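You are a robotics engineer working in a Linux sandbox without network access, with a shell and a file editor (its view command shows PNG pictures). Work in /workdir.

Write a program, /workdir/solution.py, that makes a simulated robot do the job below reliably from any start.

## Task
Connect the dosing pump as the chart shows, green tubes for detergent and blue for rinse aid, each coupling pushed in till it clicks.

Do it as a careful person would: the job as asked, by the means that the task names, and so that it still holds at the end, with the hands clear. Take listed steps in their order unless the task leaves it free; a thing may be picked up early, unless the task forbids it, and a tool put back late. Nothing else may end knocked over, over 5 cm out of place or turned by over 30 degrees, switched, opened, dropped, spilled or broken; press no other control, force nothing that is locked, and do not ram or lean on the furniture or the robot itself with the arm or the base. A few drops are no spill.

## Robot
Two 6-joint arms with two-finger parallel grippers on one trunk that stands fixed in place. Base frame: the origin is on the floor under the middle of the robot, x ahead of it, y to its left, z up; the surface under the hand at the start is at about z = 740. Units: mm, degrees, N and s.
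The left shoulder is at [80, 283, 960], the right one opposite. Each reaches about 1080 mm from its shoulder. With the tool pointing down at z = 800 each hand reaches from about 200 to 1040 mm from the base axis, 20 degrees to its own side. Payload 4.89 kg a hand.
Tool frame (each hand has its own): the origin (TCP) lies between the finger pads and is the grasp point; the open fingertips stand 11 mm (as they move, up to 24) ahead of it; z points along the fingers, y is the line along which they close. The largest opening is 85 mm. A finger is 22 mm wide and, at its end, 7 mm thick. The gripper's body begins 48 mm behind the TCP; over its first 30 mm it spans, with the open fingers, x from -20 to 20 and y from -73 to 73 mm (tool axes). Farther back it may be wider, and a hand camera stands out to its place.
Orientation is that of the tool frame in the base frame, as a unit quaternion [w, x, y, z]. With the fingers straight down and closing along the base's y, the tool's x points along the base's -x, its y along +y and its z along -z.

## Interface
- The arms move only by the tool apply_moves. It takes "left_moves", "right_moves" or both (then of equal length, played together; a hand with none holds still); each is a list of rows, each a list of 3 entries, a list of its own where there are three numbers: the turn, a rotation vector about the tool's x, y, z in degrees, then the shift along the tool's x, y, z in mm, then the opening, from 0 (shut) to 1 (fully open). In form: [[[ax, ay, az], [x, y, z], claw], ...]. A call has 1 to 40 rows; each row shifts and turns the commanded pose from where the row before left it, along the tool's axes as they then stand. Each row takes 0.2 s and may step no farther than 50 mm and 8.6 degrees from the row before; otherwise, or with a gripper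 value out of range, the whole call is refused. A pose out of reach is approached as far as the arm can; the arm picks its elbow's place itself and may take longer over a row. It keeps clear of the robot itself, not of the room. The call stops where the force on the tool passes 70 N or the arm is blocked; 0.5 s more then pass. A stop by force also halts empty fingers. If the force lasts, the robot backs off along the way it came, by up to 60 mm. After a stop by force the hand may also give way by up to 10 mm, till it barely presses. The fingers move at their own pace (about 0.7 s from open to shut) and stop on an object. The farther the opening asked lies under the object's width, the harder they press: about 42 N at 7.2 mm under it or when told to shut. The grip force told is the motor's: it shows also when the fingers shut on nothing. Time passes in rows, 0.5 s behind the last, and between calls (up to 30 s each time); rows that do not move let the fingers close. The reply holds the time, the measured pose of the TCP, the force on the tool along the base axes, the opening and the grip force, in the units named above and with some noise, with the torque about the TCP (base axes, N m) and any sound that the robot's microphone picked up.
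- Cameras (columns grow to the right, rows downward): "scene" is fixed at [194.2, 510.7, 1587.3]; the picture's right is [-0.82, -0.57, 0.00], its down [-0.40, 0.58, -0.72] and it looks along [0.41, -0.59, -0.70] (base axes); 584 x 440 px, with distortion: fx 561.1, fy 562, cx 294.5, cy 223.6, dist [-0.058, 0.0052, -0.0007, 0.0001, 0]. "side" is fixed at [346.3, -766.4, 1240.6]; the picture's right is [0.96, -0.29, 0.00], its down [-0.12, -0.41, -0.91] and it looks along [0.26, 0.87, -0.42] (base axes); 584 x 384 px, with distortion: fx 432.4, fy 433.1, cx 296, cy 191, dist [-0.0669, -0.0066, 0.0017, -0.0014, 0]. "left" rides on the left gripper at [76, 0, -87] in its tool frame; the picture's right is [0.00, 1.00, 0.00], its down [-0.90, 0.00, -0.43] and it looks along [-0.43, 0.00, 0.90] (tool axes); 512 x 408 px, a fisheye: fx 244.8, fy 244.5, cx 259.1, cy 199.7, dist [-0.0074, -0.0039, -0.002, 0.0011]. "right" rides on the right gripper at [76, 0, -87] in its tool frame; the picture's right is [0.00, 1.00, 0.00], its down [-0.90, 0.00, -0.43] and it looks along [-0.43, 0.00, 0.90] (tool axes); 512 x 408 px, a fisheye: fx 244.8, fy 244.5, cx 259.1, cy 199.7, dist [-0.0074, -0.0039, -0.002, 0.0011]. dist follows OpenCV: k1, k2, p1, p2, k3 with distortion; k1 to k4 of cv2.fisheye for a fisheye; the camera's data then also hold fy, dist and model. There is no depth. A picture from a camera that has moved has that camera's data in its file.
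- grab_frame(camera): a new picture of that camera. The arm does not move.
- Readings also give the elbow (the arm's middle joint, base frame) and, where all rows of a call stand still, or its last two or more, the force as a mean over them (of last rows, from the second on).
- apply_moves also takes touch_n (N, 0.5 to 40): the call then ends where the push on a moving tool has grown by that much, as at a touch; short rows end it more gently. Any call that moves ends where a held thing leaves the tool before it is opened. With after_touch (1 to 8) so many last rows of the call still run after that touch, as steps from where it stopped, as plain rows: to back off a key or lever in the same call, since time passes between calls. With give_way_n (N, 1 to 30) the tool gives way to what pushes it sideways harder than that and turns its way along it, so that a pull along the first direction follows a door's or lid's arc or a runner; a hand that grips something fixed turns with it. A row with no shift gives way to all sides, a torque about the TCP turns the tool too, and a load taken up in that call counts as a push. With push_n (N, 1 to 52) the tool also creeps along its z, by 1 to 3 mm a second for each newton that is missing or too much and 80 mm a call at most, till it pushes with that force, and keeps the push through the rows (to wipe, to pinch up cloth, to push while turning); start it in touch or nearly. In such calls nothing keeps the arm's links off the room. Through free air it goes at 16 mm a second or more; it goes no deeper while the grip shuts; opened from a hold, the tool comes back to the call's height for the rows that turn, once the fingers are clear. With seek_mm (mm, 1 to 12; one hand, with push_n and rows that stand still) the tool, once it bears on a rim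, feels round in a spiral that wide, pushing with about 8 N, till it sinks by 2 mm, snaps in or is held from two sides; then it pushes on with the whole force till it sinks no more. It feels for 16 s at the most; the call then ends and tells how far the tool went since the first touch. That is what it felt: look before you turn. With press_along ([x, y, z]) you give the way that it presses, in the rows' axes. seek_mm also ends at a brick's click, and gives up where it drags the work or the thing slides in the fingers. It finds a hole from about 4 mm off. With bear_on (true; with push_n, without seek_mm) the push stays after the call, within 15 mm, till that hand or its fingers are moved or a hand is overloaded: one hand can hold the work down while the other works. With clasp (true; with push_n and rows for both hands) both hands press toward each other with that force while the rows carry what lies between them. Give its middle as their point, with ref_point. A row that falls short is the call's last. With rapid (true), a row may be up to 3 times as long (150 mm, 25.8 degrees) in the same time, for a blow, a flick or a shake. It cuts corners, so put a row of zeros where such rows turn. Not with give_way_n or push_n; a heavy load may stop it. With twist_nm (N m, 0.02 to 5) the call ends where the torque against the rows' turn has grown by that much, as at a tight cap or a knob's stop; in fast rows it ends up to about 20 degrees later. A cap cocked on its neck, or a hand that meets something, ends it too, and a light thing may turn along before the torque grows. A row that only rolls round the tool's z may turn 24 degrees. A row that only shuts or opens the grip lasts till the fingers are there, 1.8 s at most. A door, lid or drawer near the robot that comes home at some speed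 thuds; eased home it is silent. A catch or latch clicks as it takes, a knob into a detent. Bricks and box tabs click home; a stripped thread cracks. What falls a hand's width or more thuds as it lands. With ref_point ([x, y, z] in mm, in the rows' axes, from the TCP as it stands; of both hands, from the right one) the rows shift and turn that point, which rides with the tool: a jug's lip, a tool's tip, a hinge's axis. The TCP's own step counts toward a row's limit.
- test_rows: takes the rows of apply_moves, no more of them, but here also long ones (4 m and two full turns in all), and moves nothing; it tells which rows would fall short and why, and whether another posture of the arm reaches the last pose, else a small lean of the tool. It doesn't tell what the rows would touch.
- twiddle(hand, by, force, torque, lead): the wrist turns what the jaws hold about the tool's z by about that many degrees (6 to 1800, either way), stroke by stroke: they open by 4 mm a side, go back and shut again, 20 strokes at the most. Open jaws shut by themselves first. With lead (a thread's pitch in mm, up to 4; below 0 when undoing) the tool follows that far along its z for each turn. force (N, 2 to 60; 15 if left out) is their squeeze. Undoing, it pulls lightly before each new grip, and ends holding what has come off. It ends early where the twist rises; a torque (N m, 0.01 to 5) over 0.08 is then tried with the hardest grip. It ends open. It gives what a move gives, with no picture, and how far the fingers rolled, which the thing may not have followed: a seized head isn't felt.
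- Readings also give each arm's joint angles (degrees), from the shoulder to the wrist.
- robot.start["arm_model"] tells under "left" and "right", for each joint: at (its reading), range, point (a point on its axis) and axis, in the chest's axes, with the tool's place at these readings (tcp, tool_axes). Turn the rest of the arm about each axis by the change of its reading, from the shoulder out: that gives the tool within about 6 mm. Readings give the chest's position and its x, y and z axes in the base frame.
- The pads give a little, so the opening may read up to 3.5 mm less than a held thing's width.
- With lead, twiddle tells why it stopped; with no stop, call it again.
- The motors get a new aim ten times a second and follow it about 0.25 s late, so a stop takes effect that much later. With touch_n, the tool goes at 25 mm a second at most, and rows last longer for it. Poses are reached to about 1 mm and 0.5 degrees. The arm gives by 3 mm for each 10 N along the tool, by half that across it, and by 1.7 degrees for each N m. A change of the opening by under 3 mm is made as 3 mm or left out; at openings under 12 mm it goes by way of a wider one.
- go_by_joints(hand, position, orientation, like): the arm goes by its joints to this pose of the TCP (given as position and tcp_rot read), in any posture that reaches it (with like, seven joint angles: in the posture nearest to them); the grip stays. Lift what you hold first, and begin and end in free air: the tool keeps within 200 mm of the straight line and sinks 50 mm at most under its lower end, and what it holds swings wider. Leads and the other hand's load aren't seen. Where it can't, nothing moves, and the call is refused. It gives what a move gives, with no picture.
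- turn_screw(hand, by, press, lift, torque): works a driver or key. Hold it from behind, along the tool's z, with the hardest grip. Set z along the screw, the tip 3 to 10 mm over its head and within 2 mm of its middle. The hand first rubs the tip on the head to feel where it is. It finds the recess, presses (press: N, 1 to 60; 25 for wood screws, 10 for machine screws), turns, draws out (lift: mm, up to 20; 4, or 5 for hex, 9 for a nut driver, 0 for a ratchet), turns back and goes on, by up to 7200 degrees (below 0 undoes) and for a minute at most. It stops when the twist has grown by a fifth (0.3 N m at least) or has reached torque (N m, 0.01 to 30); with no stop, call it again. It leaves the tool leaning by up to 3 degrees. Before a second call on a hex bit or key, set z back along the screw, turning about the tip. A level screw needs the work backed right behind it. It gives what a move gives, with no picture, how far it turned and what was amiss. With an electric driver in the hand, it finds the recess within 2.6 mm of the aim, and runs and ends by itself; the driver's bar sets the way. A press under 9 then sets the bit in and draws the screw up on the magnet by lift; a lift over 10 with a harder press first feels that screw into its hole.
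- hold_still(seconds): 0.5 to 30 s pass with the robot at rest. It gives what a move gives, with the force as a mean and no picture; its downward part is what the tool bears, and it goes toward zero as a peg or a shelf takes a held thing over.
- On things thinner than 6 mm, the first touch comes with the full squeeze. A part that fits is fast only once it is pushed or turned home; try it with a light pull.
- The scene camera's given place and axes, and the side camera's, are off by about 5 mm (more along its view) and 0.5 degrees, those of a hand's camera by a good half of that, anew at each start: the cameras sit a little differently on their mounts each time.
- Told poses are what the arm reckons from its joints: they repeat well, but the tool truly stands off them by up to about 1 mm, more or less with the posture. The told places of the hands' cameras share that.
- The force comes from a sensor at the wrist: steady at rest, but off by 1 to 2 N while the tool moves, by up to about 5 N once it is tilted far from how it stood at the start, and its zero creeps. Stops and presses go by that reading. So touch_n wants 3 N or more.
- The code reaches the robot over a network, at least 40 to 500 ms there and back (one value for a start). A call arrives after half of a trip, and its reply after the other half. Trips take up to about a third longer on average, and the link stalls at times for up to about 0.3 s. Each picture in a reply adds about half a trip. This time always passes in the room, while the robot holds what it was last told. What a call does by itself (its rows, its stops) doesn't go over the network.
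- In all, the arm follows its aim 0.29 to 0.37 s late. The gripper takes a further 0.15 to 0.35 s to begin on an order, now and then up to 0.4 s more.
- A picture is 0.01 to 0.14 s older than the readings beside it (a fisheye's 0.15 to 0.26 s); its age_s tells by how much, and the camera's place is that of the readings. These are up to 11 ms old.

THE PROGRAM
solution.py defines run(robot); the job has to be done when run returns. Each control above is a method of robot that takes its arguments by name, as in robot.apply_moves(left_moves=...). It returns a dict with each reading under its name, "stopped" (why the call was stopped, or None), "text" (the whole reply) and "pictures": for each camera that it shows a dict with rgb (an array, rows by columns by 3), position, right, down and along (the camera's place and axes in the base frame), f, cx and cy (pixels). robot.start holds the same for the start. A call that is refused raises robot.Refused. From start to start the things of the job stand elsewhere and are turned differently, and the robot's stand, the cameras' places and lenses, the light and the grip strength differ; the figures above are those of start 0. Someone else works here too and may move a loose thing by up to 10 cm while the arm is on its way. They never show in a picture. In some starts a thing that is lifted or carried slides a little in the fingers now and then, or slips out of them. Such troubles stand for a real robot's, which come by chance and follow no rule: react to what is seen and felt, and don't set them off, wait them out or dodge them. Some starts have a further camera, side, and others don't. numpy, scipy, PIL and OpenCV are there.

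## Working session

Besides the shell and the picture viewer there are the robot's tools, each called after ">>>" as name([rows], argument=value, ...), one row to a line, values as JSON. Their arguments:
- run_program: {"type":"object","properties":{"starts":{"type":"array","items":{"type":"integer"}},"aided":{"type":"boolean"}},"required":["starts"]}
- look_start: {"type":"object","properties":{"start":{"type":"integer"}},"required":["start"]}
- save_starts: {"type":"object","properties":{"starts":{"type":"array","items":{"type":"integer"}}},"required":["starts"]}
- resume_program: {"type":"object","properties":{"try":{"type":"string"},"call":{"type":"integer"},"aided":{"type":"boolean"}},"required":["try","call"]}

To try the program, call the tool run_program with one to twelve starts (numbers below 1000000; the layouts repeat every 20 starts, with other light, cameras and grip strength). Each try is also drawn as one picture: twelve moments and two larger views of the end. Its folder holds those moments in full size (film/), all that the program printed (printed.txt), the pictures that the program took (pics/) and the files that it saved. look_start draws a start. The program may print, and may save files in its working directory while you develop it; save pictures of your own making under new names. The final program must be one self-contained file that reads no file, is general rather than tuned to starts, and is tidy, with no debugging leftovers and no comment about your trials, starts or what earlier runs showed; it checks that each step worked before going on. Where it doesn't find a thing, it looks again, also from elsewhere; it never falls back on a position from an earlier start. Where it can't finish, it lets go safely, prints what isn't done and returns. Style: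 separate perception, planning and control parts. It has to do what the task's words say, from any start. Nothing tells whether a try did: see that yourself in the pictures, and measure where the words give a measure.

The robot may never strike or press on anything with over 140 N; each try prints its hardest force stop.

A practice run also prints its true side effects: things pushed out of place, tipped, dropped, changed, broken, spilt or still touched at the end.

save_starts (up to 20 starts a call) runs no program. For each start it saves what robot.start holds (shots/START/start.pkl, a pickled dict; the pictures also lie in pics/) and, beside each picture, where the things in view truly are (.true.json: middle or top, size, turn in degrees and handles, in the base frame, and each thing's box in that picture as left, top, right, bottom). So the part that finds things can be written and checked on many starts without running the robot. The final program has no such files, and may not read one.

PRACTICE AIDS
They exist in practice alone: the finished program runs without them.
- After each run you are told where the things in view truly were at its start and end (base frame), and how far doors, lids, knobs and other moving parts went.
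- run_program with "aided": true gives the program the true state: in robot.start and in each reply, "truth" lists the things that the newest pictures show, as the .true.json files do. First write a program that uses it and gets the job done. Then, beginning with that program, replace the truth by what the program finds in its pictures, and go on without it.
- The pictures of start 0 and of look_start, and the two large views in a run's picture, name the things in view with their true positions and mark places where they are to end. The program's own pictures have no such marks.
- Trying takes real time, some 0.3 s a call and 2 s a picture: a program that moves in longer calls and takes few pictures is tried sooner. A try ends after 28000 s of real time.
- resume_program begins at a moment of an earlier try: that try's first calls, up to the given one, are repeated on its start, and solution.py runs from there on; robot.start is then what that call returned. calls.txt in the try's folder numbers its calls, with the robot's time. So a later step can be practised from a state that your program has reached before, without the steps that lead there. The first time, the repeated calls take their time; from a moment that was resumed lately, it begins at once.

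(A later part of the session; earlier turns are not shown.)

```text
FP runs/010_start0 [22, 23] [ 50. -24.  38.] 94 1.08
FP runs/010_start0 [22, 23] [110. -11.   0.] 48 1.04
FP runs/010_start0 [22, 23] [100. -15.   8.] 46 1.03
FP runs/010_start0 [22, 23] [ 92. -17.  14.] 50 1.02
FP runs/010_start0 [27, 28] [ 51. -24.  37.] 95 1.07
FP runs/010_start0 [27, 28] [ 51. -86.  29.] 262 1.04
FP runs/010_start0 [27, 28] [110. -11.   1.] 48 1.03
FP runs/010_start0 [27, 28] [102. -14.   7.] 50 1.02
FP runs/010_start0 [34, 35] [-87.   3. -28.] 252 1.17
FP runs/010_start0 [34, 35] [47. 22. 39.] 270 1.08
FP runs/010_start0 [34, 35] [52. 19. 34.] 265 1.05
FP runs/010_start0 [34, 35] [57. 17. 34.] 271 1.04
FP runs/010_start0 [34, 35] [98.  9.  7.] 310 1.02
FP runs/010_start0 [34, 35] [109.   7.   1.] 316 1.02
FP runs/010_start0 [34, 35] [89. 12. 15.] 313 1.0
FP runs/010_start0 [34, 35] [84. 14. 19.] 312 0.99
FP runs/010_start0 [38, 39] [-87.   4. -29.] 249 1.16
FP runs/010_start0 [38, 39] [51. 21. 37.] 267 1.08
FP runs/010_start0 [38, 39] [57. 18. 32.] 268 1.04
FP runs/010_start0 [38, 39] [108.   8.  -0.] 315 1.02
FP runs/010_start0 [38, 39] [98. 11.  8.] 315 1.02
FP runs/010_start0 [38, 39] [43. 76. 30.] 100 1.01
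FP runs/010_start0 [38, 39] [92. 13. 12.] 313 1.0
FP runs/010_start0 [38, 39] [82. 15. 19.] 313 0.96
FP runs/010_start0 [43, 44] [-81.   4. -24.] 278 1.21
FP runs/010_start0 [43, 44] [50. 21. 35.] 263 1.07
FP runs/010_start0 [43, 44] [110.   9.  -0.] 319 1.04
FP runs/010_start0 [43, 44] [57. 18. 33.] 268 1.03
FP runs/010_start0 [43, 44] [98. 11.  7.] 312 1.02
FP runs/010_start0 [43, 44] [42. 78. 32.] 102 1.02
FP runs/010_start0 [43, 44] [91. 13. 12.] 311 0.99
FP runs/010_start0 [43, 44] [-115.  168.  -34.] 24 0.99
MISS runs/010_start0 [48, 49] [-41. 110. -30.] 0
FP runs/010_start0 [48, 49] [57. 16. 37.] 278 1.08
FP runs/010_start0 [48, 49] [115.   4.  -3.] 324 1.05
FP runs/010_start0 [48, 49] [49. 21. 31.] 262 1.05
FP runs/010_start0 [48, 49] [100.   7.   7.] 315 1.04
FP runs/010_start0 [48, 49] [90. 11. 15.] 318 1.03
FP runs/010_start0 [48, 49] [85. 12. 19.] 317 1.01
FP runs/010_start0 [48, 49] [-27. 136. -35.] 43 1.0
OCC runs/010_start0 [53, 54] {'box', 'OUT', 'IN'} {'box', 'IN'}
MISS runs/010_start0 [53, 54] [-15.  28.  10.] 58
MISS runs/010_start0 [53, 54] [-10.  19. -30.] 0
FP runs/010_start0 [53, 54] [47. 23. 39.] 271 1.08
FP runs/010_start0 [53, 54] [52. 20. 36.] 266 1.06
FP runs/010_start0 [53, 54] [108.   8.   0.] 315 1.03
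FP runs/010_start0 [53, 54] [96. 12.  8.] 319 1.03
FP runs/010_start0 [53, 54] [87. 14. 15.] 314 1.01
FP runs/010_start0 [53, 54] [-43.  45.   4.] 152 1.0
FP runs/010_start0 [53, 54] [81. 16. 20.] 313 0.99
FP runs/010_start0 [53, 54] [-44. 351.   3.] 182 0.98
FP runs/010_start0 [53, 54] [54. 20. 21.] 245 0.97
FP runs/010_start12 [7, 8] [-171.  -95.  -30.] 69 1.28
FP runs/010_start12 [7, 8] [-122. -115.  -30.] 67 1.27
FP runs/010_start12 [7, 8] [ 53. -22.  39.] 93 1.06
FP runs/010_start12 [7, 8] [104. -12.   8.] 49 1.05
FP runs/010_start12 [7, 8] [112. -10.   2.] 47 1.05
FP runs/010_start12 [7, 8] [ 96. -15.  15.] 47 1.04
FP runs/010_start12 [7, 8] [ 47. -27.  34.] 102 1.03
FP runs/010_start12 [7, 8] [ 86. -17.  21.] 51 1.0
FP runs/010_start12 [12, 13] [ 49. -24.  40.] 94 1.07
FP runs/010_start12 [12, 13] [ 51. -23.  38.] 92 1.06
FP runs/010_start12 [12, 13] [115. -10.   2.] 42 1.04
FP runs/010_start12 [12, 13] [102. -12.   9.] 50 1.03
FP runs/010_start12 [12, 13] [ 94. -15.  15.] 46 1.02
FP runs/010_start12 [12, 13] [-209. -283.  -21.] 215 1.01
FP runs/010_start12 [12, 13] [ 86. -18.  21.] 50 0.99
FP runs/010_start12 [17, 18] [ 48. -25.  39.] 94 1.06
FP runs/010_start12 [17, 18] [113. -11.   2.] 42 1.05
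FP runs/010_start12 [17, 18] [102. -12.   8.] 49 1.04
FP runs/010_start12 [17, 18] [-178. -199.  -33.] 206 1.03
FP runs/010_start12 [17, 18] [ 92. -16.  16.] 45 1.02
FP runs/010_start12 [17, 18] [ 86. -18.  21.] 48 1.01
FP runs/010_start12 [21, 22] [ 52. -23.  40.] 91 1.08
FP runs/010_start12 [21, 22] [-178. -199.  -29.] 202 1.08
FP runs/010_start12 [21, 22] [114. -10.   1.] 40 1.04
FP runs/010_start12 [21, 22] [103. -12.   9.] 47 1.04
FP runs/010_start12 [21, 22] [ 95. -14.  15.] 49 1.03
FP runs/010_start12 [21, 22] [ 84. -18.  21.] 48 1.0
FP runs/010_start12 [26, 27] [ 52. -23.  41.] 89 1.09
FP runs/010_start12 [26, 27] [-164.  -67.  -29.] 222 1.04
FP runs/010_start12 [26, 27] [113. -10.   2.] 41 1.03
FP runs/010_start12 [26, 27] [ 93. -15.  16.] 45 1.03
FP runs/010_start12 [26, 27] [ 86. -17.  21.] 48 1.02
FP runs/010_start12 [31, 32] [ 49. -24.  39.] 94 1.07
FP runs/010_start12 [31, 32] [103. -12.   8.] 49 1.04
FP runs/010_start12 [31, 32] [ 95. -15.  14.] 46 1.03
FP runs/010_start12 [31, 32] [117.  -8.  -1.] 44 1.03
FP runs/010_start12 [31, 32] [ 85. -18.  22.] 49 1.01
FP runs/010_start12 [41, 42] [-74.  88. -22.] 251 1.22
FP runs/010_start12 [41, 42] [52. 21. 39.] 269 1.08
FP runs/010_start12 [41, 42] [114.   9.   1.] 325 1.06
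FP runs/010_start12 [41, 42] [99. 12. 10.] 318 1.04
FP runs/010_start12 [41, 42] [85. 15. 21.] 317 1.01
FP runs/010_start12 [41, 42] [56. 21. 21.] 248 0.97
FP runs/010_start12 [41, 42] [-71. 120. -28.] 110 0.96
FP runs/010_start12 [41, 42] [-194.  211.  -33.] 89 0.93
FP runs/010_start12 [46, 47] [51. 21. 39.] 265 1.08
FP runs/010_start12 [46, 47] [116.   8.  -0.] 321 1.06
FP runs/010_start12 [46, 47] [101.  10.   8.] 311 1.04
FP runs/010_start12 [46, 47] [90. 14. 17.] 316 1.03
FP runs/010_start12 [46, 47] [84. 16. 22.] 316 1.01
FP runs/010_start12 [46, 47] [-69. 119. -30.] 115 0.99
FP runs/010_start12 [46, 47] [57. 20. 21.] 248 0.97
MISS runs/010_start12 [51, 52] [-67.  87. -32.] 0
FP runs/010_start12 [51, 52] [-75.  86. -24.] 252 1.1
FP runs/010_start12 [51, 52] [50. 21. 39.] 268 1.08
FP runs/010_start12 [51, 52] [103.  12.   7.] 323 1.06
FP runs/010_start12 [51, 52] [112.   8.   1.] 315 1.06
FP runs/010_start12 [51, 52] [92. 15. 15.] 317 1.05
FP runs/010_start12 [51, 52] [86. 16. 20.] 319 1.02
FP runs/010_start12 [51, 52] [54. 21. 27.] 256 0.98
FP runs/010_start12 [55, 56] [50. 22. 36.] 268 1.06
FP runs/010_start12 [55, 56] [102.  11.   8.] 319 1.04
FP runs/010_start12 [55, 56] [116.   8.  -1.] 325 1.04
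FP runs/010_start12 [55, 56] [54. 19. 33.] 269 1.03
FP runs/010_start12 [55, 56] [94. 13. 13.] 315 1.03
FP runs/010_start12 [55, 56] [85. 15. 20.] 315 1.0
FP runs/010_start13 [8, 9] [-169.  -89.  -22.] 89 1.26
FP runs/010_start13 [8, 9] [105. -11.   7.] 42 1.06
FP runs/010_start13 [8, 9] [-166. -221.  -28.] 306 1.06
FP runs/010_start13 [8, 9] [118.  -8.  -0.] 37 1.05
FP runs/010_start13 [8, 9] [ 97. -13.  14.] 43 1.05
FP runs/010_start13 [8, 9] [ 51. -24.  30.] 102 1.02
FP runs/010_start13 [8, 9] [ 87. -16.  21.] 48 1.01
FP runs/010_start13 [8, 9] [-136. -120.  -31.] 246 1.0
FP runs/010_start13 [13, 14] [105.  -8.   7.] 43 1.05
FP runs/010_start13 [13, 14] [114.  -6.   0.] 40 1.05
FP runs/010_start13 [13, 14] [ 53. -21.  31.] 96 1.04
FP runs/010_start13 [13, 14] [ 97. -11.  14.] 41 1.03
FP runs/010_start13 [13, 14] [-220. -240.  -34.] 217 1.02
FP runs/010_start13 [13, 14] [ 59. -19.  20.] 102 1.0
FP runs/010_start13 [13, 14] [ 64. -18.  14.] 108 0.98
FP runs/010_start13 [18, 19] [-177.  -89.  -23.] 90 1.28
FP runs/010_start13 [18, 19] [113. -10.   2.] 42 1.03
FP runs/010_start13 [18, 19] [ 96. -15.  15.] 45 1.03
FP runs/010_start13 [18, 19] [ 48. -27.  31.] 102 1.01
FP runs/010_start13 [18, 19] [ 88. -17.  20.] 42 1.01
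FP runs/010_start13 [18, 19] [ 56. -25.  22.] 108 0.97
FP runs/010_start13 [23, 24] [-261.  -36.  -29.] 99 1.28
FP runs/010_start13 [23, 24] [114.  -7.   1.] 42 1.05
FP runs/010_start13 [23, 24] [102. -11.   9.] 41 1.04
FP runs/010_start13 [23, 24] [ 50. -24.  28.] 102 1.03
FP runs/010_start13 [23, 24] [ 94. -13.  15.] 42 1.03
FP runs/010_start13 [23, 24] [ 57. -22.  20.] 110 1.0
FP runs/010_start13 [28, 29] [105. -12.   8.] 40 1.05
FP runs/010_start13 [28, 29] [117.  -8.  -1.] 41 1.03
FP runs/010_start13 [28, 29] [ 51. -25.  28.] 101 1.03
FP runs/010_start13 [28, 29] [ 96. -13.  14.] 43 1.02
FP runs/010_start13 [28, 29] [ 56. -22.  25.] 104 1.0
FP runs/010_start13 [35, 36] [-105.    8.  -25.] 262 1.21
FP runs/010_start13 [35, 36] [-55.   2. -24.] 260 1.18
FP runs/010_start13 [35, 36] [57. 18. 39.] 280 1.07
FP runs/010_start13 [35, 36] [52. 20. 36.] 265 1.06
FP runs/010_start13 [35, 36] [117.   7.  -2.] 325 1.04
FP runs/010_start13 [35, 36] [103.  11.   7.] 319 1.03
FP runs/010_start13 [35, 36] [94. 12. 14.] 316 1.02
FP runs/010_start13 [35, 36] [87. 15. 19.] 321 0.99
FP runs/010_start13 [40, 41] [-13.   9. -26.] 302 1.14
FP runs/010_start13 [40, 41] [52. 20. 37.] 264 1.06
FP runs/010_start13 [40, 41] [57. 18. 35.] 270 1.04
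FP runs/010_start13 [40, 41] [112.   8.  -0.] 318 1.03
FP runs/010_start13 [40, 41] [101.  12.   8.] 318 1.01
FP runs/010_start13 [40, 41] [92. 13. 15.] 314 1.0
FP runs/010_start13 [40, 41] [85. 15. 19.] 311 0.98
FP runs/010_start13 [40, 41] [-71. 199. -38.] 40 0.95
FP runs/010_start13 [45, 46] [48. 21. 40.] 266 1.06
FP runs/010_start13 [45, 46] [53. 20. 37.] 268 1.05
FP runs/010_start13 [45, 46] [116.   7.  -2.] 323 1.03
FP runs/010_start13 [45, 46] [101.  11.   8.] 317 1.01
FP runs/010_start13 [45, 46] [92. 13. 15.] 315 1.01
FP runs/010_start13 [45, 46] [85. 15. 20.] 314 0.99
FP runs/010_start13 [45, 46] [-24. 176. -38.] 35 0.97
FP runs/010_start13 [45, 46] [-82. 201. -35.] 84 0.94
FP runs/010_start13 [48, 49] [51. 21. 37.] 265 1.06
FP runs/010_start13 [48, 49] [114.   7.  -1.] 314 1.03
FP runs/010_start13 [48, 49] [104.  10.   7.] 315 1.02
FP runs/010_start13 [48, 49] [91. 15. 16.] 315 1.0
FP runs/010_start13 [48, 49] [86. 16. 20.] 314 0.98
FP runs/010_start13 [48, 49] [54. 22. 26.] 254 0.97
FP runs/010_start13 [48, 49] [-64. 259. -29.] 61 0.93
FP runs/010_start14 [8, 9] [ 50. -23.  37.] 97 1.07
FP runs/010_start14 [8, 9] [ 52. -87.  30.] 267 1.05
FP runs/010_start14 [8, 9] [112.  -8.  -0.] 52 1.03
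FP runs/010_start14 [8, 9] [-144.  -75.  -35.] 246 1.02
FP runs/010_start14 [8, 9] [100. -12.   8.] 53 1.01
FP runs/010_start14 [8, 9] [ 93. -14.  13.] 54 1.0
FP runs/010_start14 [8, 9] [-184.  -80.  -28.] 292 1.0
FP runs/010_start14 [8, 9] [ -40. -214.  -37.] 309 0.96
FP runs/010_start14 [13, 14] [ 49. -24.  41.] 96 1.07
FP runs/010_start14 [13, 14] [ 53. -21.  38.] 96 1.04
FP runs/010_start14 [13, 14] [103. -12.   7.] 50 1.04
FP runs/010_start14 [13, 14] [112.  -8.   1.] 47 1.03
FP runs/010_start14 [13, 14] [ 50. -85.  31.] 266 1.03
FP runs/010_start14 [13, 14] [ 92. -15.  16.] 50 1.02
FP runs/010_start14 [13, 14] [ 86. -17.  19.] 54 1.0
FP runs/010_start14 [13, 14] [ -41. -212.  -35.] 311 0.98
FP runs/010_start14 [18, 19] [ 47. -24.  40.] 95 1.07
FP runs/010_start14 [18, 19] [ 54. -21.  36.] 92 1.06
FP runs/010_start14 [18, 19] [111.  -9.   1.] 46 1.03
FP runs/010_start14 [18, 19] [100. -12.   8.] 51 1.03
FP runs/010_start14 [18, 19] [ -40. -214.  -39.] 312 1.03
FP runs/010_start14 [18, 19] [ 93. -15.  14.] 48 1.02
FP runs/010_start14 [21, 22] [ 49. -24.  36.] 99 1.06
FP runs/010_start14 [21, 22] [ 51. -86.  31.] 264 1.05
FP runs/010_start14 [21, 22] [ 54. -22.  34.] 98 1.04
FP runs/010_start14 [21, 22] [ 54. -85.  29.] 262 1.03
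FP runs/010_start14 [21, 22] [112. -10.   0.] 49 1.02
FP runs/010_start14 [21, 22] [104. -11.   6.] 55 1.02
FP runs/010_start14 [21, 22] [ 94. -15.  12.] 56 1.0
MISS runs/010_start14 [28, 29] [-58. 120. -29.] 5
MISS runs/010_start14 [28, 29] [-31. 115. -30.] 2
FP runs/010_start14 [28, 29] [-64.  49. -25.] 282 1.2
FP runs/010_start14 [28, 29] [-111.   33.  -27.] 287 1.2
FP runs/010_start14 [28, 29] [-66. 129. -33.] 175 1.12
FP runs/010_start14 [28, 29] [-24. 117. -36.] 333 1.09
FP runs/010_start14 [28, 29] [51. 21. 33.] 262 1.06
FP runs/010_start14 [28, 29] [118.   7.  -8.] 314 1.04
FP runs/010_start14 [28, 29] [-57. 150. -34.] 127 1.04
FP runs/010_start14 [28, 29] [109.   8.  -3.] 308 1.03
FP runs/010_start14 [28, 29] [97. 12.  6.] 308 1.01
FP runs/010_start14 [28, 29] [88. 15. 13.] 309 0.98
MISS runs/010_start14 [33, 34] [-30. 115. -30.] 2
FP runs/010_start14 [33, 34] [-39. 116. -33.] 236 1.13
FP runs/010_start14 [33, 34] [52. 21. 35.] 266 1.07
FP runs/010_start14 [33, 34] [57. 18. 34.] 275 1.05
FP runs/010_start14 [33, 34] [118.   7.  -8.] 317 1.04
FP runs/010_start14 [33, 34] [105.   9.   0.] 309 1.03
FP runs/010_start14 [33, 34] [100.  11.   4.] 307 1.02
FP runs/010_start14 [33, 34] [46. 78. 28.] 107 1.0
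FP runs/010_start14 [33, 34] [89. 14. 12.] 307 0.98
MISS runs/010_start14 [38, 39] [-30. 115. -30.] 2
FP runs/010_start14 [38, 39] [-45. 115. -25.] 235 1.13
FP runs/010_start14 [38, 39] [116.   9.  -2.] 326 1.07
FP runs/010_start14 [38, 39] [46. 23. 39.] 262 1.07
FP runs/010_start14 [38, 39] [100.  13.   8.] 319 1.05
FP runs/010_start14 [38, 39] [90. 14. 15.] 312 1.04
FP runs/010_start14 [38, 39] [-21. 136. -31.] 17 1.03
FP runs/010_start14 [38, 39] [82. 17. 21.] 315 1.02
FP runs/010_start14 [38, 39] [-61. 149. -30.] 128 1.0
FP runs/010_start15 [7, 8] [ 48. -23.  41.] 94 1.08
FP runs/010_start15 [7, 8] [119.  -6.  -4.] 47 1.05
FP runs/010_start15 [7, 8] [103. -11.   7.] 48 1.05
FP runs/010_start15 [7, 8] [ 93. -15.  15.] 46 1.03
FP runs/010_start15 [7, 8] [ 85. -17.  21.] 50 1.01
FP runs/010_start15 [7, 8] [ -60. -126.  -30.] 318 1.01
FP runs/010_start15 [7, 8] [-119.  -71.  -32.] 319 0.99
FP runs/010_start15 [7, 8] [-118. -155.  -33.] 239 0.96
FP runs/010_start15 [12, 13] [-100.  -27.  -24.] 113 1.23
FP runs/010_start15 [12, 13] [ 48. -23.  40.] 97 1.06
FP runs/010_start15 [12, 13] [118.  -7.  -3.] 47 1.06
FP runs/010_start15 [12, 13] [104. -11.   6.] 51 1.04
FP runs/010_start15 [12, 13] [-162. -164.  -26.] 213 1.03
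FP runs/010_start15 [12, 13] [ 92. -15.  15.] 51 1.02
FP runs/010_start15 [12, 13] [ 85. -17.  20.] 49 1.0
FP runs/010_start15 [16, 17] [-101.  -26.  -24.] 114 1.24
FP runs/010_start15 [16, 17] [ 46. -24.  41.] 95 1.06
FP runs/010_start15 [16, 17] [114.  -8.  -1.] 45 1.05
FP runs/010_start15 [16, 17] [100. -12.   8.] 46 1.04
FP runs/010_start15 [16, 17] [ 94. -14.  13.] 50 1.03
< truncated lines 282-502 >
...tart4 [7, 8] [ 86. -17.  22.] 48 1.02
FP runs/010_start4 [12, 13] [ 47. -24.  41.] 95 1.06
FP runs/010_start4 [12, 13] [115.  -7.   1.] 47 1.05
FP runs/010_start4 [12, 13] [106. -10.   7.] 50 1.05
FP runs/010_start4 [12, 13] [-134. -168.  -24.] 196 1.05
FP runs/010_start4 [12, 13] [ 95. -14.  16.] 51 1.04
FP runs/010_start4 [12, 13] [ 87. -17.  21.] 50 1.02
FP runs/010_start4 [12, 13] [-189. -224.  -32.] 258 0.96
MISS runs/010_start4 [17, 18] [-173. -193.  -33.] 0
FP runs/010_start4 [17, 18] [-177. -192.  -23.] 57 1.2
FP runs/010_start4 [17, 18] [117.  -8.   1.] 42 1.06
FP runs/010_start4 [17, 18] [ 48. -23.  41.] 95 1.06
FP runs/010_start4 [17, 18] [104. -11.   9.] 49 1.06
FP runs/010_start4 [17, 18] [ 95. -14.  15.] 46 1.04
FP runs/010_start4 [17, 18] [ 87. -17.  22.] 48 1.03
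FP runs/010_start4 [21, 22] [-189. -211.  -25.] 263 1.05
FP runs/010_start4 [21, 22] [117.  -9.   1.] 41 1.05
FP runs/010_start4 [21, 22] [104. -11.   9.] 48 1.04
FP runs/010_start4 [21, 22] [ 95. -15.  15.] 50 1.03
FP runs/010_start4 [21, 22] [ 88. -16.  21.] 55 1.02
FP runs/010_start4 [21, 22] [ 91. -57.   8.] 326 1.0
MISS runs/010_start4 [25, 26] [-192. -182.  -33.] 0
FP runs/010_start4 [25, 26] [-181. -192.  -25.] 340 1.13
FP runs/010_start4 [25, 26] [-200. -212.  -30.] 279 1.1
FP runs/010_start4 [25, 26] [-226. -187.  -29.] 186 1.07
FP runs/010_start4 [25, 26] [117.  -9.   0.] 43 1.04
FP runs/010_start4 [25, 26] [105. -11.   8.] 51 1.04
FP runs/010_start4 [25, 26] [ 95. -15.  16.] 49 1.03
FP runs/010_start4 [25, 26] [ 86. -17.  21.] 52 1.02
MISS runs/010_start4 [29, 30] [-192. -182.  -33.] 0
FP runs/010_start4 [29, 30] [-180. -192.  -26.] 341 1.11
FP runs/010_start4 [29, 30] [-199. -212.  -31.] 282 1.08
FP runs/010_start4 [29, 30] [-226. -187.  -30.] 186 1.07
FP runs/010_start4 [29, 30] [118.  -8.   1.] 43 1.05
FP runs/010_start4 [29, 30] [105. -12.   8.] 46 1.04
FP runs/010_start4 [29, 30] [ 96. -14.  15.] 51 1.04
FP runs/010_start4 [29, 30] [ 86. -17.  21.] 54 1.01
FP runs/010_start6 [7, 8] [-265.  -99.  -22.] 89 1.27
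FP runs/010_start6 [7, 8] [-221. -129.  -31.] 244 1.06
FP runs/010_start6 [7, 8] [ 47. -25.  42.] 95 1.05
FP runs/010_start6 [7, 8] [116.  -9.  -0.] 43 1.03
FP runs/010_start6 [7, 8] [103. -11.   8.] 50 1.02
FP runs/010_start6 [7, 8] [ 94. -14.  14.] 48 1.02
FP runs/010_start6 [7, 8] [ 86. -17.  20.] 49 1.0
FP runs/010_start6 [7, 8] [-170.  -52.  -29.] 262 0.99
FP runs/010_start6 [12, 13] [ 51. -24.  40.] 93 1.08
FP runs/010_start6 [12, 13] [ 54. -22.  36.] 91 1.05
FP runs/010_start6 [12, 13] [ 51. -86.  31.] 265 1.03
FP runs/010_start6 [12, 13] [115. -10.  -0.] 44 1.02
FP runs/010_start6 [12, 13] [104. -12.   7.] 49 1.01
FP runs/010_start6 [12, 13] [ 94. -16.  14.] 48 0.99
FP runs/010_start6 [17, 18] [ 49. -24.  41.] 92 1.06
FP runs/010_start6 [17, 18] [114. -10.   1.] 43 1.03
FP runs/010_start6 [17, 18] [101. -14.   9.] 43 1.02
FP runs/010_start6 [17, 18] [ 93. -15.  15.] 47 1.02
FP runs/010_start6 [17, 18] [ 84. -19.  22.] 43 0.99
FP runs/010_start6 [17, 18] [ 56. -25.  20.] 113 0.95
MISS runs/010_start6 [22, 23] [-343. -210. -224.] -80
FP runs/010_start6 [22, 23] [117.  -9.   0.] 38 1.03
FP runs/010_start6 [22, 23] [104. -11.   8.] 44 1.03
FP runs/010_start6 [22, 23] [ 47. -27.  33.] 101 1.02
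FP runs/010_start6 [22, 23] [ 94. -15.  15.] 42 1.01
FP runs/010_start6 [22, 23] [ 85. -17.  22.] 47 0.99
MISS runs/010_start6 [24, 25] [-343. -210. -224.] -80
FP runs/010_start6 [24, 25] [ 52. -24.  40.] 93 1.08
FP runs/010_start6 [24, 25] [ 49. -85.  31.] 262 1.05
FP runs/010_start6 [24, 25] [114.  -9.  -0.] 47 1.03
FP runs/010_start6 [24, 25] [103. -12.   7.] 50 1.02
FP runs/010_start6 [24, 25] [ 96. -14.  13.] 49 1.0
MISS runs/010_start6 [31, 32] [-131.   76.  -32.] 0
FP runs/010_start6 [31, 32] [-128.   63.  -31.] 239 1.25
FP runs/010_start6 [31, 32] [117.   6.  -2.] 324 1.07
FP runs/010_start6 [31, 32] [104.   8.   7.] 316 1.06
FP runs/010_start6 [31, 32] [93. 12. 15.] 316 1.06
FP runs/010_start6 [31, 32] [85. 15. 20.] 318 1.04
FP runs/010_start6 [31, 32] [55. 18. 33.] 263 1.03
FP runs/010_start6 [31, 32] [51. 22. 28.] 258 1.02
FP runs/010_start6 [31, 32] [-40. 250. -35.] 82 0.97
FP runs/010_start6 [31, 32] [-60.  58. -34.] 24 0.95
MISS runs/010_start6 [36, 37] [-71. -65. -32.] 0
MISS runs/010_start6 [36, 37] [-13. -74. -32.] 0
FP runs/010_start6 [36, 37] [46. 24. 37.] 262 1.07
FP runs/010_start6 [36, 37] [56. 19. 35.] 270 1.07
FP runs/010_start6 [36, 37] [107.  10.   1.] 319 1.07
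FP runs/010_start6 [36, 37] [117.   6.  -5.] 317 1.06
FP runs/010_start6 [36, 37] [98. 12.  7.] 315 1.05
FP runs/010_start6 [36, 37] [90. 14. 13.] 311 1.04
FP runs/010_start6 [36, 37] [43. 77. 30.] 112 1.02
FP runs/010_start6 [36, 37] [-57. 196. -31.] 177 1.02
FP runs/010_start6 [36, 37] [83. 16. 19.] 312 1.01
MISS runs/010_start6 [41, 42] [-71. -65. -32.] 0
MISS runs/010_start6 [41, 42] [-13. -74. -32.] 0
FP runs/010_start6 [41, 42] [52. 20. 39.] 268 1.07
FP runs/010_start6 [41, 42] [115.  10.   0.] 327 1.07
FP runs/010_start6 [41, 42] [47. 23. 39.] 262 1.06
FP runs/010_start6 [41, 42] [101.  12.   9.] 318 1.06
FP runs/010_start6 [41, 42] [92. 15. 15.] 315 1.05
FP runs/010_start6 [41, 42] [84. 16. 21.] 316 1.02
FP runs/010_start6 [41, 42] [72. 60. 22.] 14 0.97
FP runs/010_start6 [41, 42] [55. 21. 24.] 252 0.96
FP runs/010_start7 [7, 8] [-150.  -64.  -32.] 67 1.25
FP runs/010_start7 [7, 8] [-200.  -48.  -23.] 67 1.25
FP runs/010_start7 [7, 8] [ -80. -178.  -20.] 74 1.22
FP runs/010_start7 [7, 8] [ 49. -24.  39.] 98 1.05
FP runs/010_start7 [7, 8] [111.  -9.   2.] 47 1.03
FP runs/010_start7 [7, 8] [-158.  -98.  -29.] 269 1.02
FP runs/010_start7 [7, 8] [ 93. -15.  16.] 49 1.01
FP runs/010_start7 [7, 8] [-206.  -80.  -29.] 271 1.0
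FP runs/010_start7 [12, 13] [ -81. -177.  -19.] 76 1.21
FP runs/010_start7 [12, 13] [ 48. -25.  40.] 99 1.06
FP runs/010_start7 [12, 13] [112.  -8.   0.] 50 1.04
FP runs/010_start7 [12, 13] [102. -11.   7.] 54 1.03
FP runs/010_start7 [12, 13] [ 93. -14.  14.] 51 1.02
FP runs/010_start7 [12, 13] [ -38. -328.    2.] 159 1.01
FP runs/010_start7 [12, 13] [ 85. -17.  20.] 48 0.99
FP runs/010_start7 [17, 18] [-127. -161.  -21.] 72 1.24
FP runs/010_start7 [17, 18] [ 53. -23.  36.] 96 1.06
FP runs/010_start7 [17, 18] [114.  -9.  -1.] 47 1.03
FP runs/010_start7 [17, 18] [102. -12.   8.] 47 1.02
FP runs/010_start7 [17, 18] [ 93. -15.  14.] 51 1.01
FP runs/010_start7 [17, 18] [ -39. -338.    2.] 192 1.0
FP runs/010_start7 [22, 23] [-88. -76. -20.] 42 1.17
FP runs/010_start7 [22, 23] [113.  -9.  -0.] 49 1.02
FP runs/010_start7 [22, 23] [103. -12.   7.] 49 1.01
FP runs/010_start7 [22, 23] [ 92. -16.  15.] 54 1.01
FP runs/010_start7 [22, 23] [ -39. -337.    4.] 192 1.0
FP runs/010_start8 [7, 8] [-186.  -45.  -30.] 81 1.21
FP runs/010_start8 [7, 8] [-137.  -55.  -23.] 84 1.2
FP runs/010_start8 [7, 8] [ -43. -125.  -24.] 87 1.13
FP runs/010_start8 [7, 8] [ 50. -24.  29.] 102 1.03
FP runs/010_start8 [7, 8] [109.  -8.   2.] 42 1.02
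FP runs/010_start8 [7, 8] [ 56. -22.  23.] 102 1.0
FP runs/010_start8 [7, 8] [ 94. -13.  14.] 42 1.0
FP runs/010_start8 [7, 8] [ 62. -20.  16.] 106 0.96
FP runs/010_start8 [12, 13] [ -93. -121.  -24.] 90 1.21
FP runs/010_start8 [12, 13] [ -42. -125.  -25.] 87 1.16
FP runs/010_start8 [12, 13] [ 51. -22.  37.] 94 1.06
FP runs/010_start8 [12, 13] [ 46. -83.  32.] 264 1.03
FP runs/010_start8 [12, 13] [111.  -7.   0.] 45 1.02
FP runs/010_start8 [12, 13] [100. -10.   9.] 46 1.01
FP runs/010_start8 [12, 13] [ 57. -20.  25.] 99 1.0
FP runs/010_start8 [12, 13] [ 94. -12.  13.] 46 1.0
FP runs/010_start8 [17, 18] [ -96. -123.  -19.] 92 1.21
FP runs/010_start8 [17, 18] [ -45. -126.  -21.] 90 1.17
FP runs/010_start8 [17, 18] [ 47. -25.  42.] 88 1.08
FP runs/010_start8 [17, 18] [ 51. -23.  40.] 92 1.06
FP runs/010_start8 [17, 18] [100. -12.   8.] 46 1.02
FP runs/010_start8 [17, 18] [111.  -9.  -0.] 46 1.02
FP runs/010_start8 [17, 18] [ 92. -15.  15.] 48 1.01
MISS runs/010_start8 [22, 23] [-12. -71. -31.] 0
FP runs/010_start8 [22, 23] [ 51. -23.  38.] 92 1.05
FP runs/010_start8 [22, 23] [110.  -9.  -0.] 48 1.01
FP runs/010_start8 [22, 23] [101. -12.   7.] 48 1.01
FP runs/010_start8 [22, 23] [-42. -75. -14.] 156 1.0
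FP runs/010_start8 [22, 23] [ 92. -15.  14.] 45 0.99
FP runs/010_start8 [22, 23] [ 54. -23.  25.] 105 0.98
FP runs/010_start8 [30, 31] [-101.   52.  -32.] 298 1.21
FP runs/010_start8 [30, 31] [-145.   24.  -33.] 299 1.17
FP runs/010_start8 [30, 31] [51. 21. 35.] 269 1.09
FP runs/010_start8 [30, 31] [57. 18. 32.] 268 1.06
FP runs/010_start8 [30, 31] [119.   7.  -9.] 323 1.06
FP runs/010_start8 [30, 31] [106.  10.  -0.] 318 1.04
FP runs/010_start8 [30, 31] [94. 13.  9.] 316 1.03
FP runs/010_start8 [30, 31] [89. 14. 12.] 315 1.02
FP runs/010_start8 [35, 36] [53. 20. 33.] 265 1.09
FP runs/010_start8 [35, 36] [44. 26. 36.] 259 1.08
FP runs/010_start8 [35, 36] [119.   7.  -8.] 319 1.05
FP runs/010_start8 [35, 36] [106.   9.  -0.] 312 1.04
FP runs/010_start8 [35, 36] [46. 81. 30.] 99 1.03
FP runs/010_start8 [35, 36] [98. 11.  6.] 314 1.03
FP runs/010_start8 [35, 36] [91. 13. 11.] 310 1.01
MISS runs/010_start8 [40, 41] [-193.  218.  -31.] 0
FP runs/010_start8 [40, 41] [49. 23. 37.] 265 1.09
FP runs/010_start8 [40, 41] [56. 19. 35.] 272 1.07
FP runs/010_start8 [40, 41] [109.  10.  -1.] 317 1.05
FP runs/010_start8 [40, 41] [-209.  219.  -23.] 239 1.04
FP runs/010_start8 [40, 41] [98. 12.  7.] 310 1.04
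FP runs/010_start8 [40, 41] [48. 83. 30.] 96 1.03
FP runs/010_start8 [40, 41] [91. 15. 12.] 313 1.02
FP runs/010_start8 [40, 41] [84. 17. 17.] 313 0.99
MISS runs/010_start8 [43, 44] [-193.  218.  -31.] 0
FP runs/010_start8 [43, 44] [50. 24. 37.] 266 1.09
FP runs/010_start8 [43, 44] [120.   9.  -9.] 319 1.05
FP runs/010_start8 [43, 44] [57. 20. 32.] 267 1.05
FP runs/010_start8 [43, 44] [106.  11.  -0.] 309 1.03
FP runs/010_start8 [43, 44] [46. 80. 28.] 102 1.03
FP runs/010_start8 [43, 44] [-209.  219.  -26.] 238 1.02
FP runs/010_start8 [43, 44] [98. 13.  5.] 306 1.02
FP runs/010_start8 [43, 44] [88. 16. 13.] 309 1.0
MISS runs/010_start8 [46, 47] [-193.  218.  -31.] 0
FP runs/010_start8 [46, 47] [53. 21. 35.] 268 1.08
FP runs/010_start8 [46, 47] [58. 18. 31.] 268 1.05
FP runs/010_start8 [46, 47] [118.   8.  -8.] 318 1.04
FP runs/010_start8 [46, 47] [105.  10.   0.] 309 1.03
FP runs/010_start8 [46, 47] [-207.  217.  -25.] 242 1.03
FP runs/010_start8 [46, 47] [48. 81. 28.] 101 1.02
FP runs/010_start8 [46, 47] [98. 12.  6.] 312 1.02
FP runs/010_start8 [46, 47] [91. 14. 12.] 312 0.99
FP runs/008_start2 [7, 8] [-256.  -61.  -22.] 95 1.26
FP runs/008_start2 [7, 8] [ 49. -24.  40.] 93 1.06
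FP runs/008_start2 [7, 8] [ 53. -22.  37.] 94 1.04
FP runs/008_start2 [7, 8] [114.  -9.   0.] 47 1.02
FP runs/008_start2 [7, 8] [102. -13.   8.] 46 1.02
FP runs/008_start2 [7, 8] [ 93. -15.  15.] 48 1.01
FP runs/008_start2 [7, 8] [-208.  -88.  -28.] 250 1.0
FP runs/008_start2 [7, 8] [ 85. -18.  21.] 47 0.98
FP runs/008_start2 [12, 13] [ 50. -24.  38.] 92 1.08
FP runs/008_start2 [12, 13] [ 54. -21.  34.] 93 1.05
FP runs/008_start2 [12, 13] [ 47. -85.  32.] 265 1.04
FP runs/008_start2 [12, 13] [111.  -9.   0.] 47 1.02
FP runs/008_start2 [12, 13] [100. -12.   8.] 52 1.02
FP runs/008_start2 [12, 13] [ 94. -15.  13.] 49 1.0
FP runs/008_start2 [12, 13] [-197. -241.  -42.] 289 0.99
FP runs/008_start2 [12, 13] [ -94. -219.  -39.] 318 0.97
FP runs/008_start2 [17, 18] [ 56. -21.  39.] 83 1.05
FP runs/008_start2 [17, 18] [ 48. -27.  32.] 98 1.03
FP runs/008_start2 [17, 18] [102. -13.   9.] 42 1.01
FP runs/008_start2 [17, 18] [113.  -9.   0.] 45 1.0
FP runs/008_start2 [17, 18] [ 92. -16.  15.] 46 1.0
FP runs/008_start2 [17, 18] [ -48. -200.  -35.] 325 0.99
FP runs/008_start2 [17, 18] [ 84. -18.  21.] 43 0.98
FP runs/008_start2 [20, 21] [ 49. -26.  38.] 95 1.06
FP runs/008_start2 [20, 21] [101. -14.   9.] 47 1.02
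FP runs/008_start2 [20, 21] [112. -11.   2.] 42 1.02
FP runs/008_start2 [20, 21] [ 93. -16.  15.] 46 1.01
FP runs/008_start2 [20, 21] [ 53. -25.  27.] 103 1.0
FP runs/008_start2 [20, 21] [ 86. -18.  20.] 46 0.99
FP runs/008_start2 [23, 24] [ 52. -23.  38.] 95 1.07
FP runs/008_start2 [23, 24] [ 56. -21.  34.] 99 1.05
FP runs/008_start2 [23, 24] [ 49. -87.  32.] 265 1.04
FP runs/008_start2 [23, 24] [115.  -9.  -1.] 46 1.03
FP runs/008_start2 [23, 24] [103. -12.   7.] 50 1.02
FP runs/008_start2 [23, 24] [ 94. -15.  14.] 46 1.0
FP runs/008_start2 [23, 24] [ -94. -219.  -39.] 319 0.98
FP runs/008_start2 [26, 27] [ 52. -23.  39.] 93 1.08
FP runs/008_start2 [26, 27] [ 54. -22.  35.] 93 1.05
FP runs/008_start2 [26, 27] [ 49. -87.  31.] 263 1.03
FP runs/008_start2 [26, 27] [103. -12.   7.] 49 1.03
FP runs/008_start2 [26, 27] [113.  -9.   0.] 46 1.03
FP runs/008_start2 [26, 27] [ 93. -15.  14.] 49 1.0
FP runs/008_start2 [29, 30] [ 52. -24.  37.] 92 1.06
FP runs/008_start2 [29, 30] [ 45. -28.  38.] 100 1.05
FP runs/008_start2 [29, 30] [103. -13.   7.] 46 1.03
FP runs/008_start2 [29, 30] [113. -10.   0.] 45 1.03
FP runs/008_start2 [29, 30] [ 94. -16.  14.] 47 1.01
FP runs/008_start2 [29, 30] [ -46. -199.  -37.] 324 1.0
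FP runs/008_start2 [29, 30] [ 55. -25.  24.] 104 0.99
FP runs/008_start2 [37, 38] [-49. 105. -23.] 261 1.18
FP runs/008_start2 [37, 38] [-149.   19.  -30.] 291 1.14
FP runs/008_start2 [37, 38] [55. 20. 39.] 279 1.1
FP runs/008_start2 [37, 38] [58. 18. 37.] 280 1.09
FP runs/008_start2 [37, 38] [116.   7.  -2.] 323 1.09
FP runs/008_start2 [37, 38] [105.   9.   7.] 317 1.07
FP runs/008_start2 [37, 38] [92. 13. 15.] 316 1.04
FP runs/008_start2 [37, 38] [89. 15. 18.] 320 1.03
FP runs/008_start2 [42, 43] [-151.   21.  -25.] 291 1.13
FP runs/008_start2 [42, 43] [57. 18. 40.] 280 1.12
FP runs/008_start2 [42, 43] [117.   6.  -2.] 326 1.08
FP runs/008_start2 [42, 43] [104.   8.   6.] 321 1.06
FP runs/008_start2 [42, 43] [93. 12. 15.] 320 1.04
FP runs/008_start2 [42, 43] [88. 13. 20.] 322 1.01
FP runs/008_start2 [42, 43] [59. 17. 24.] 263 1.01
FP runs/008_start2 [47, 48] [110.  10.   3.] 333 1.07
FP runs/008_start2 [47, 48] [92. 14. 15.] 328 1.06
FP runs/008_start2 [47, 48] [54. 19. 25.] 268 1.05
FP runs/008_start2 [47, 48] [85. 16. 21.] 328 1.04
FP runs/008_start2 [47, 48] [60. 17. 19.] 268 1.01
FP runs/008_start2 [47, 48] [64. 67. -6.] 106 0.94
FP runs/008_start2 [52, 53] [-162.  -12.  -26.] 288 1.15
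FP runs/008_start2 [52, 53] [59. 19. 37.] 275 1.08
FP runs/008_start2 [52, 53] [116.   8.  -2.] 325 1.07
FP runs/008_start2 [52, 53] [103.  11.   8.] 321 1.06
FP runs/008_start2 [52, 53] [51. 23. 32.] 262 1.05
FP runs/008_start2 [52, 53] [93. 13. 14.] 315 1.04
FP runs/008_start2 [52, 53] [86. 15. 19.] 317 1.01
FP runs/008_start2 [57, 58] [53. 21. 37.] 278 1.11
FP runs/008_start2 [57, 58] [58. 19. 34.] 274 1.08
FP runs/008_start2 [57, 58] [110.   9.  -1.] 321 1.06
FP runs/008_start2 [57, 58] [98. 12.  8.] 316 1.05
FP runs/008_start2 [57, 58] [90. 14. 15.] 317 1.03
FP runs/008_start2 [57, 58] [84. 16. 19.] 316 1.0
250 [ 1.22  1.6   0.17  1.34 -0.74  1.14] [0.05 1.95 2.67 3.01 2.74 4.88] [1.08 1.12 1.19 1.24]
755 [1.03 1.07 1.2  1.27] 40.06016778945923
```

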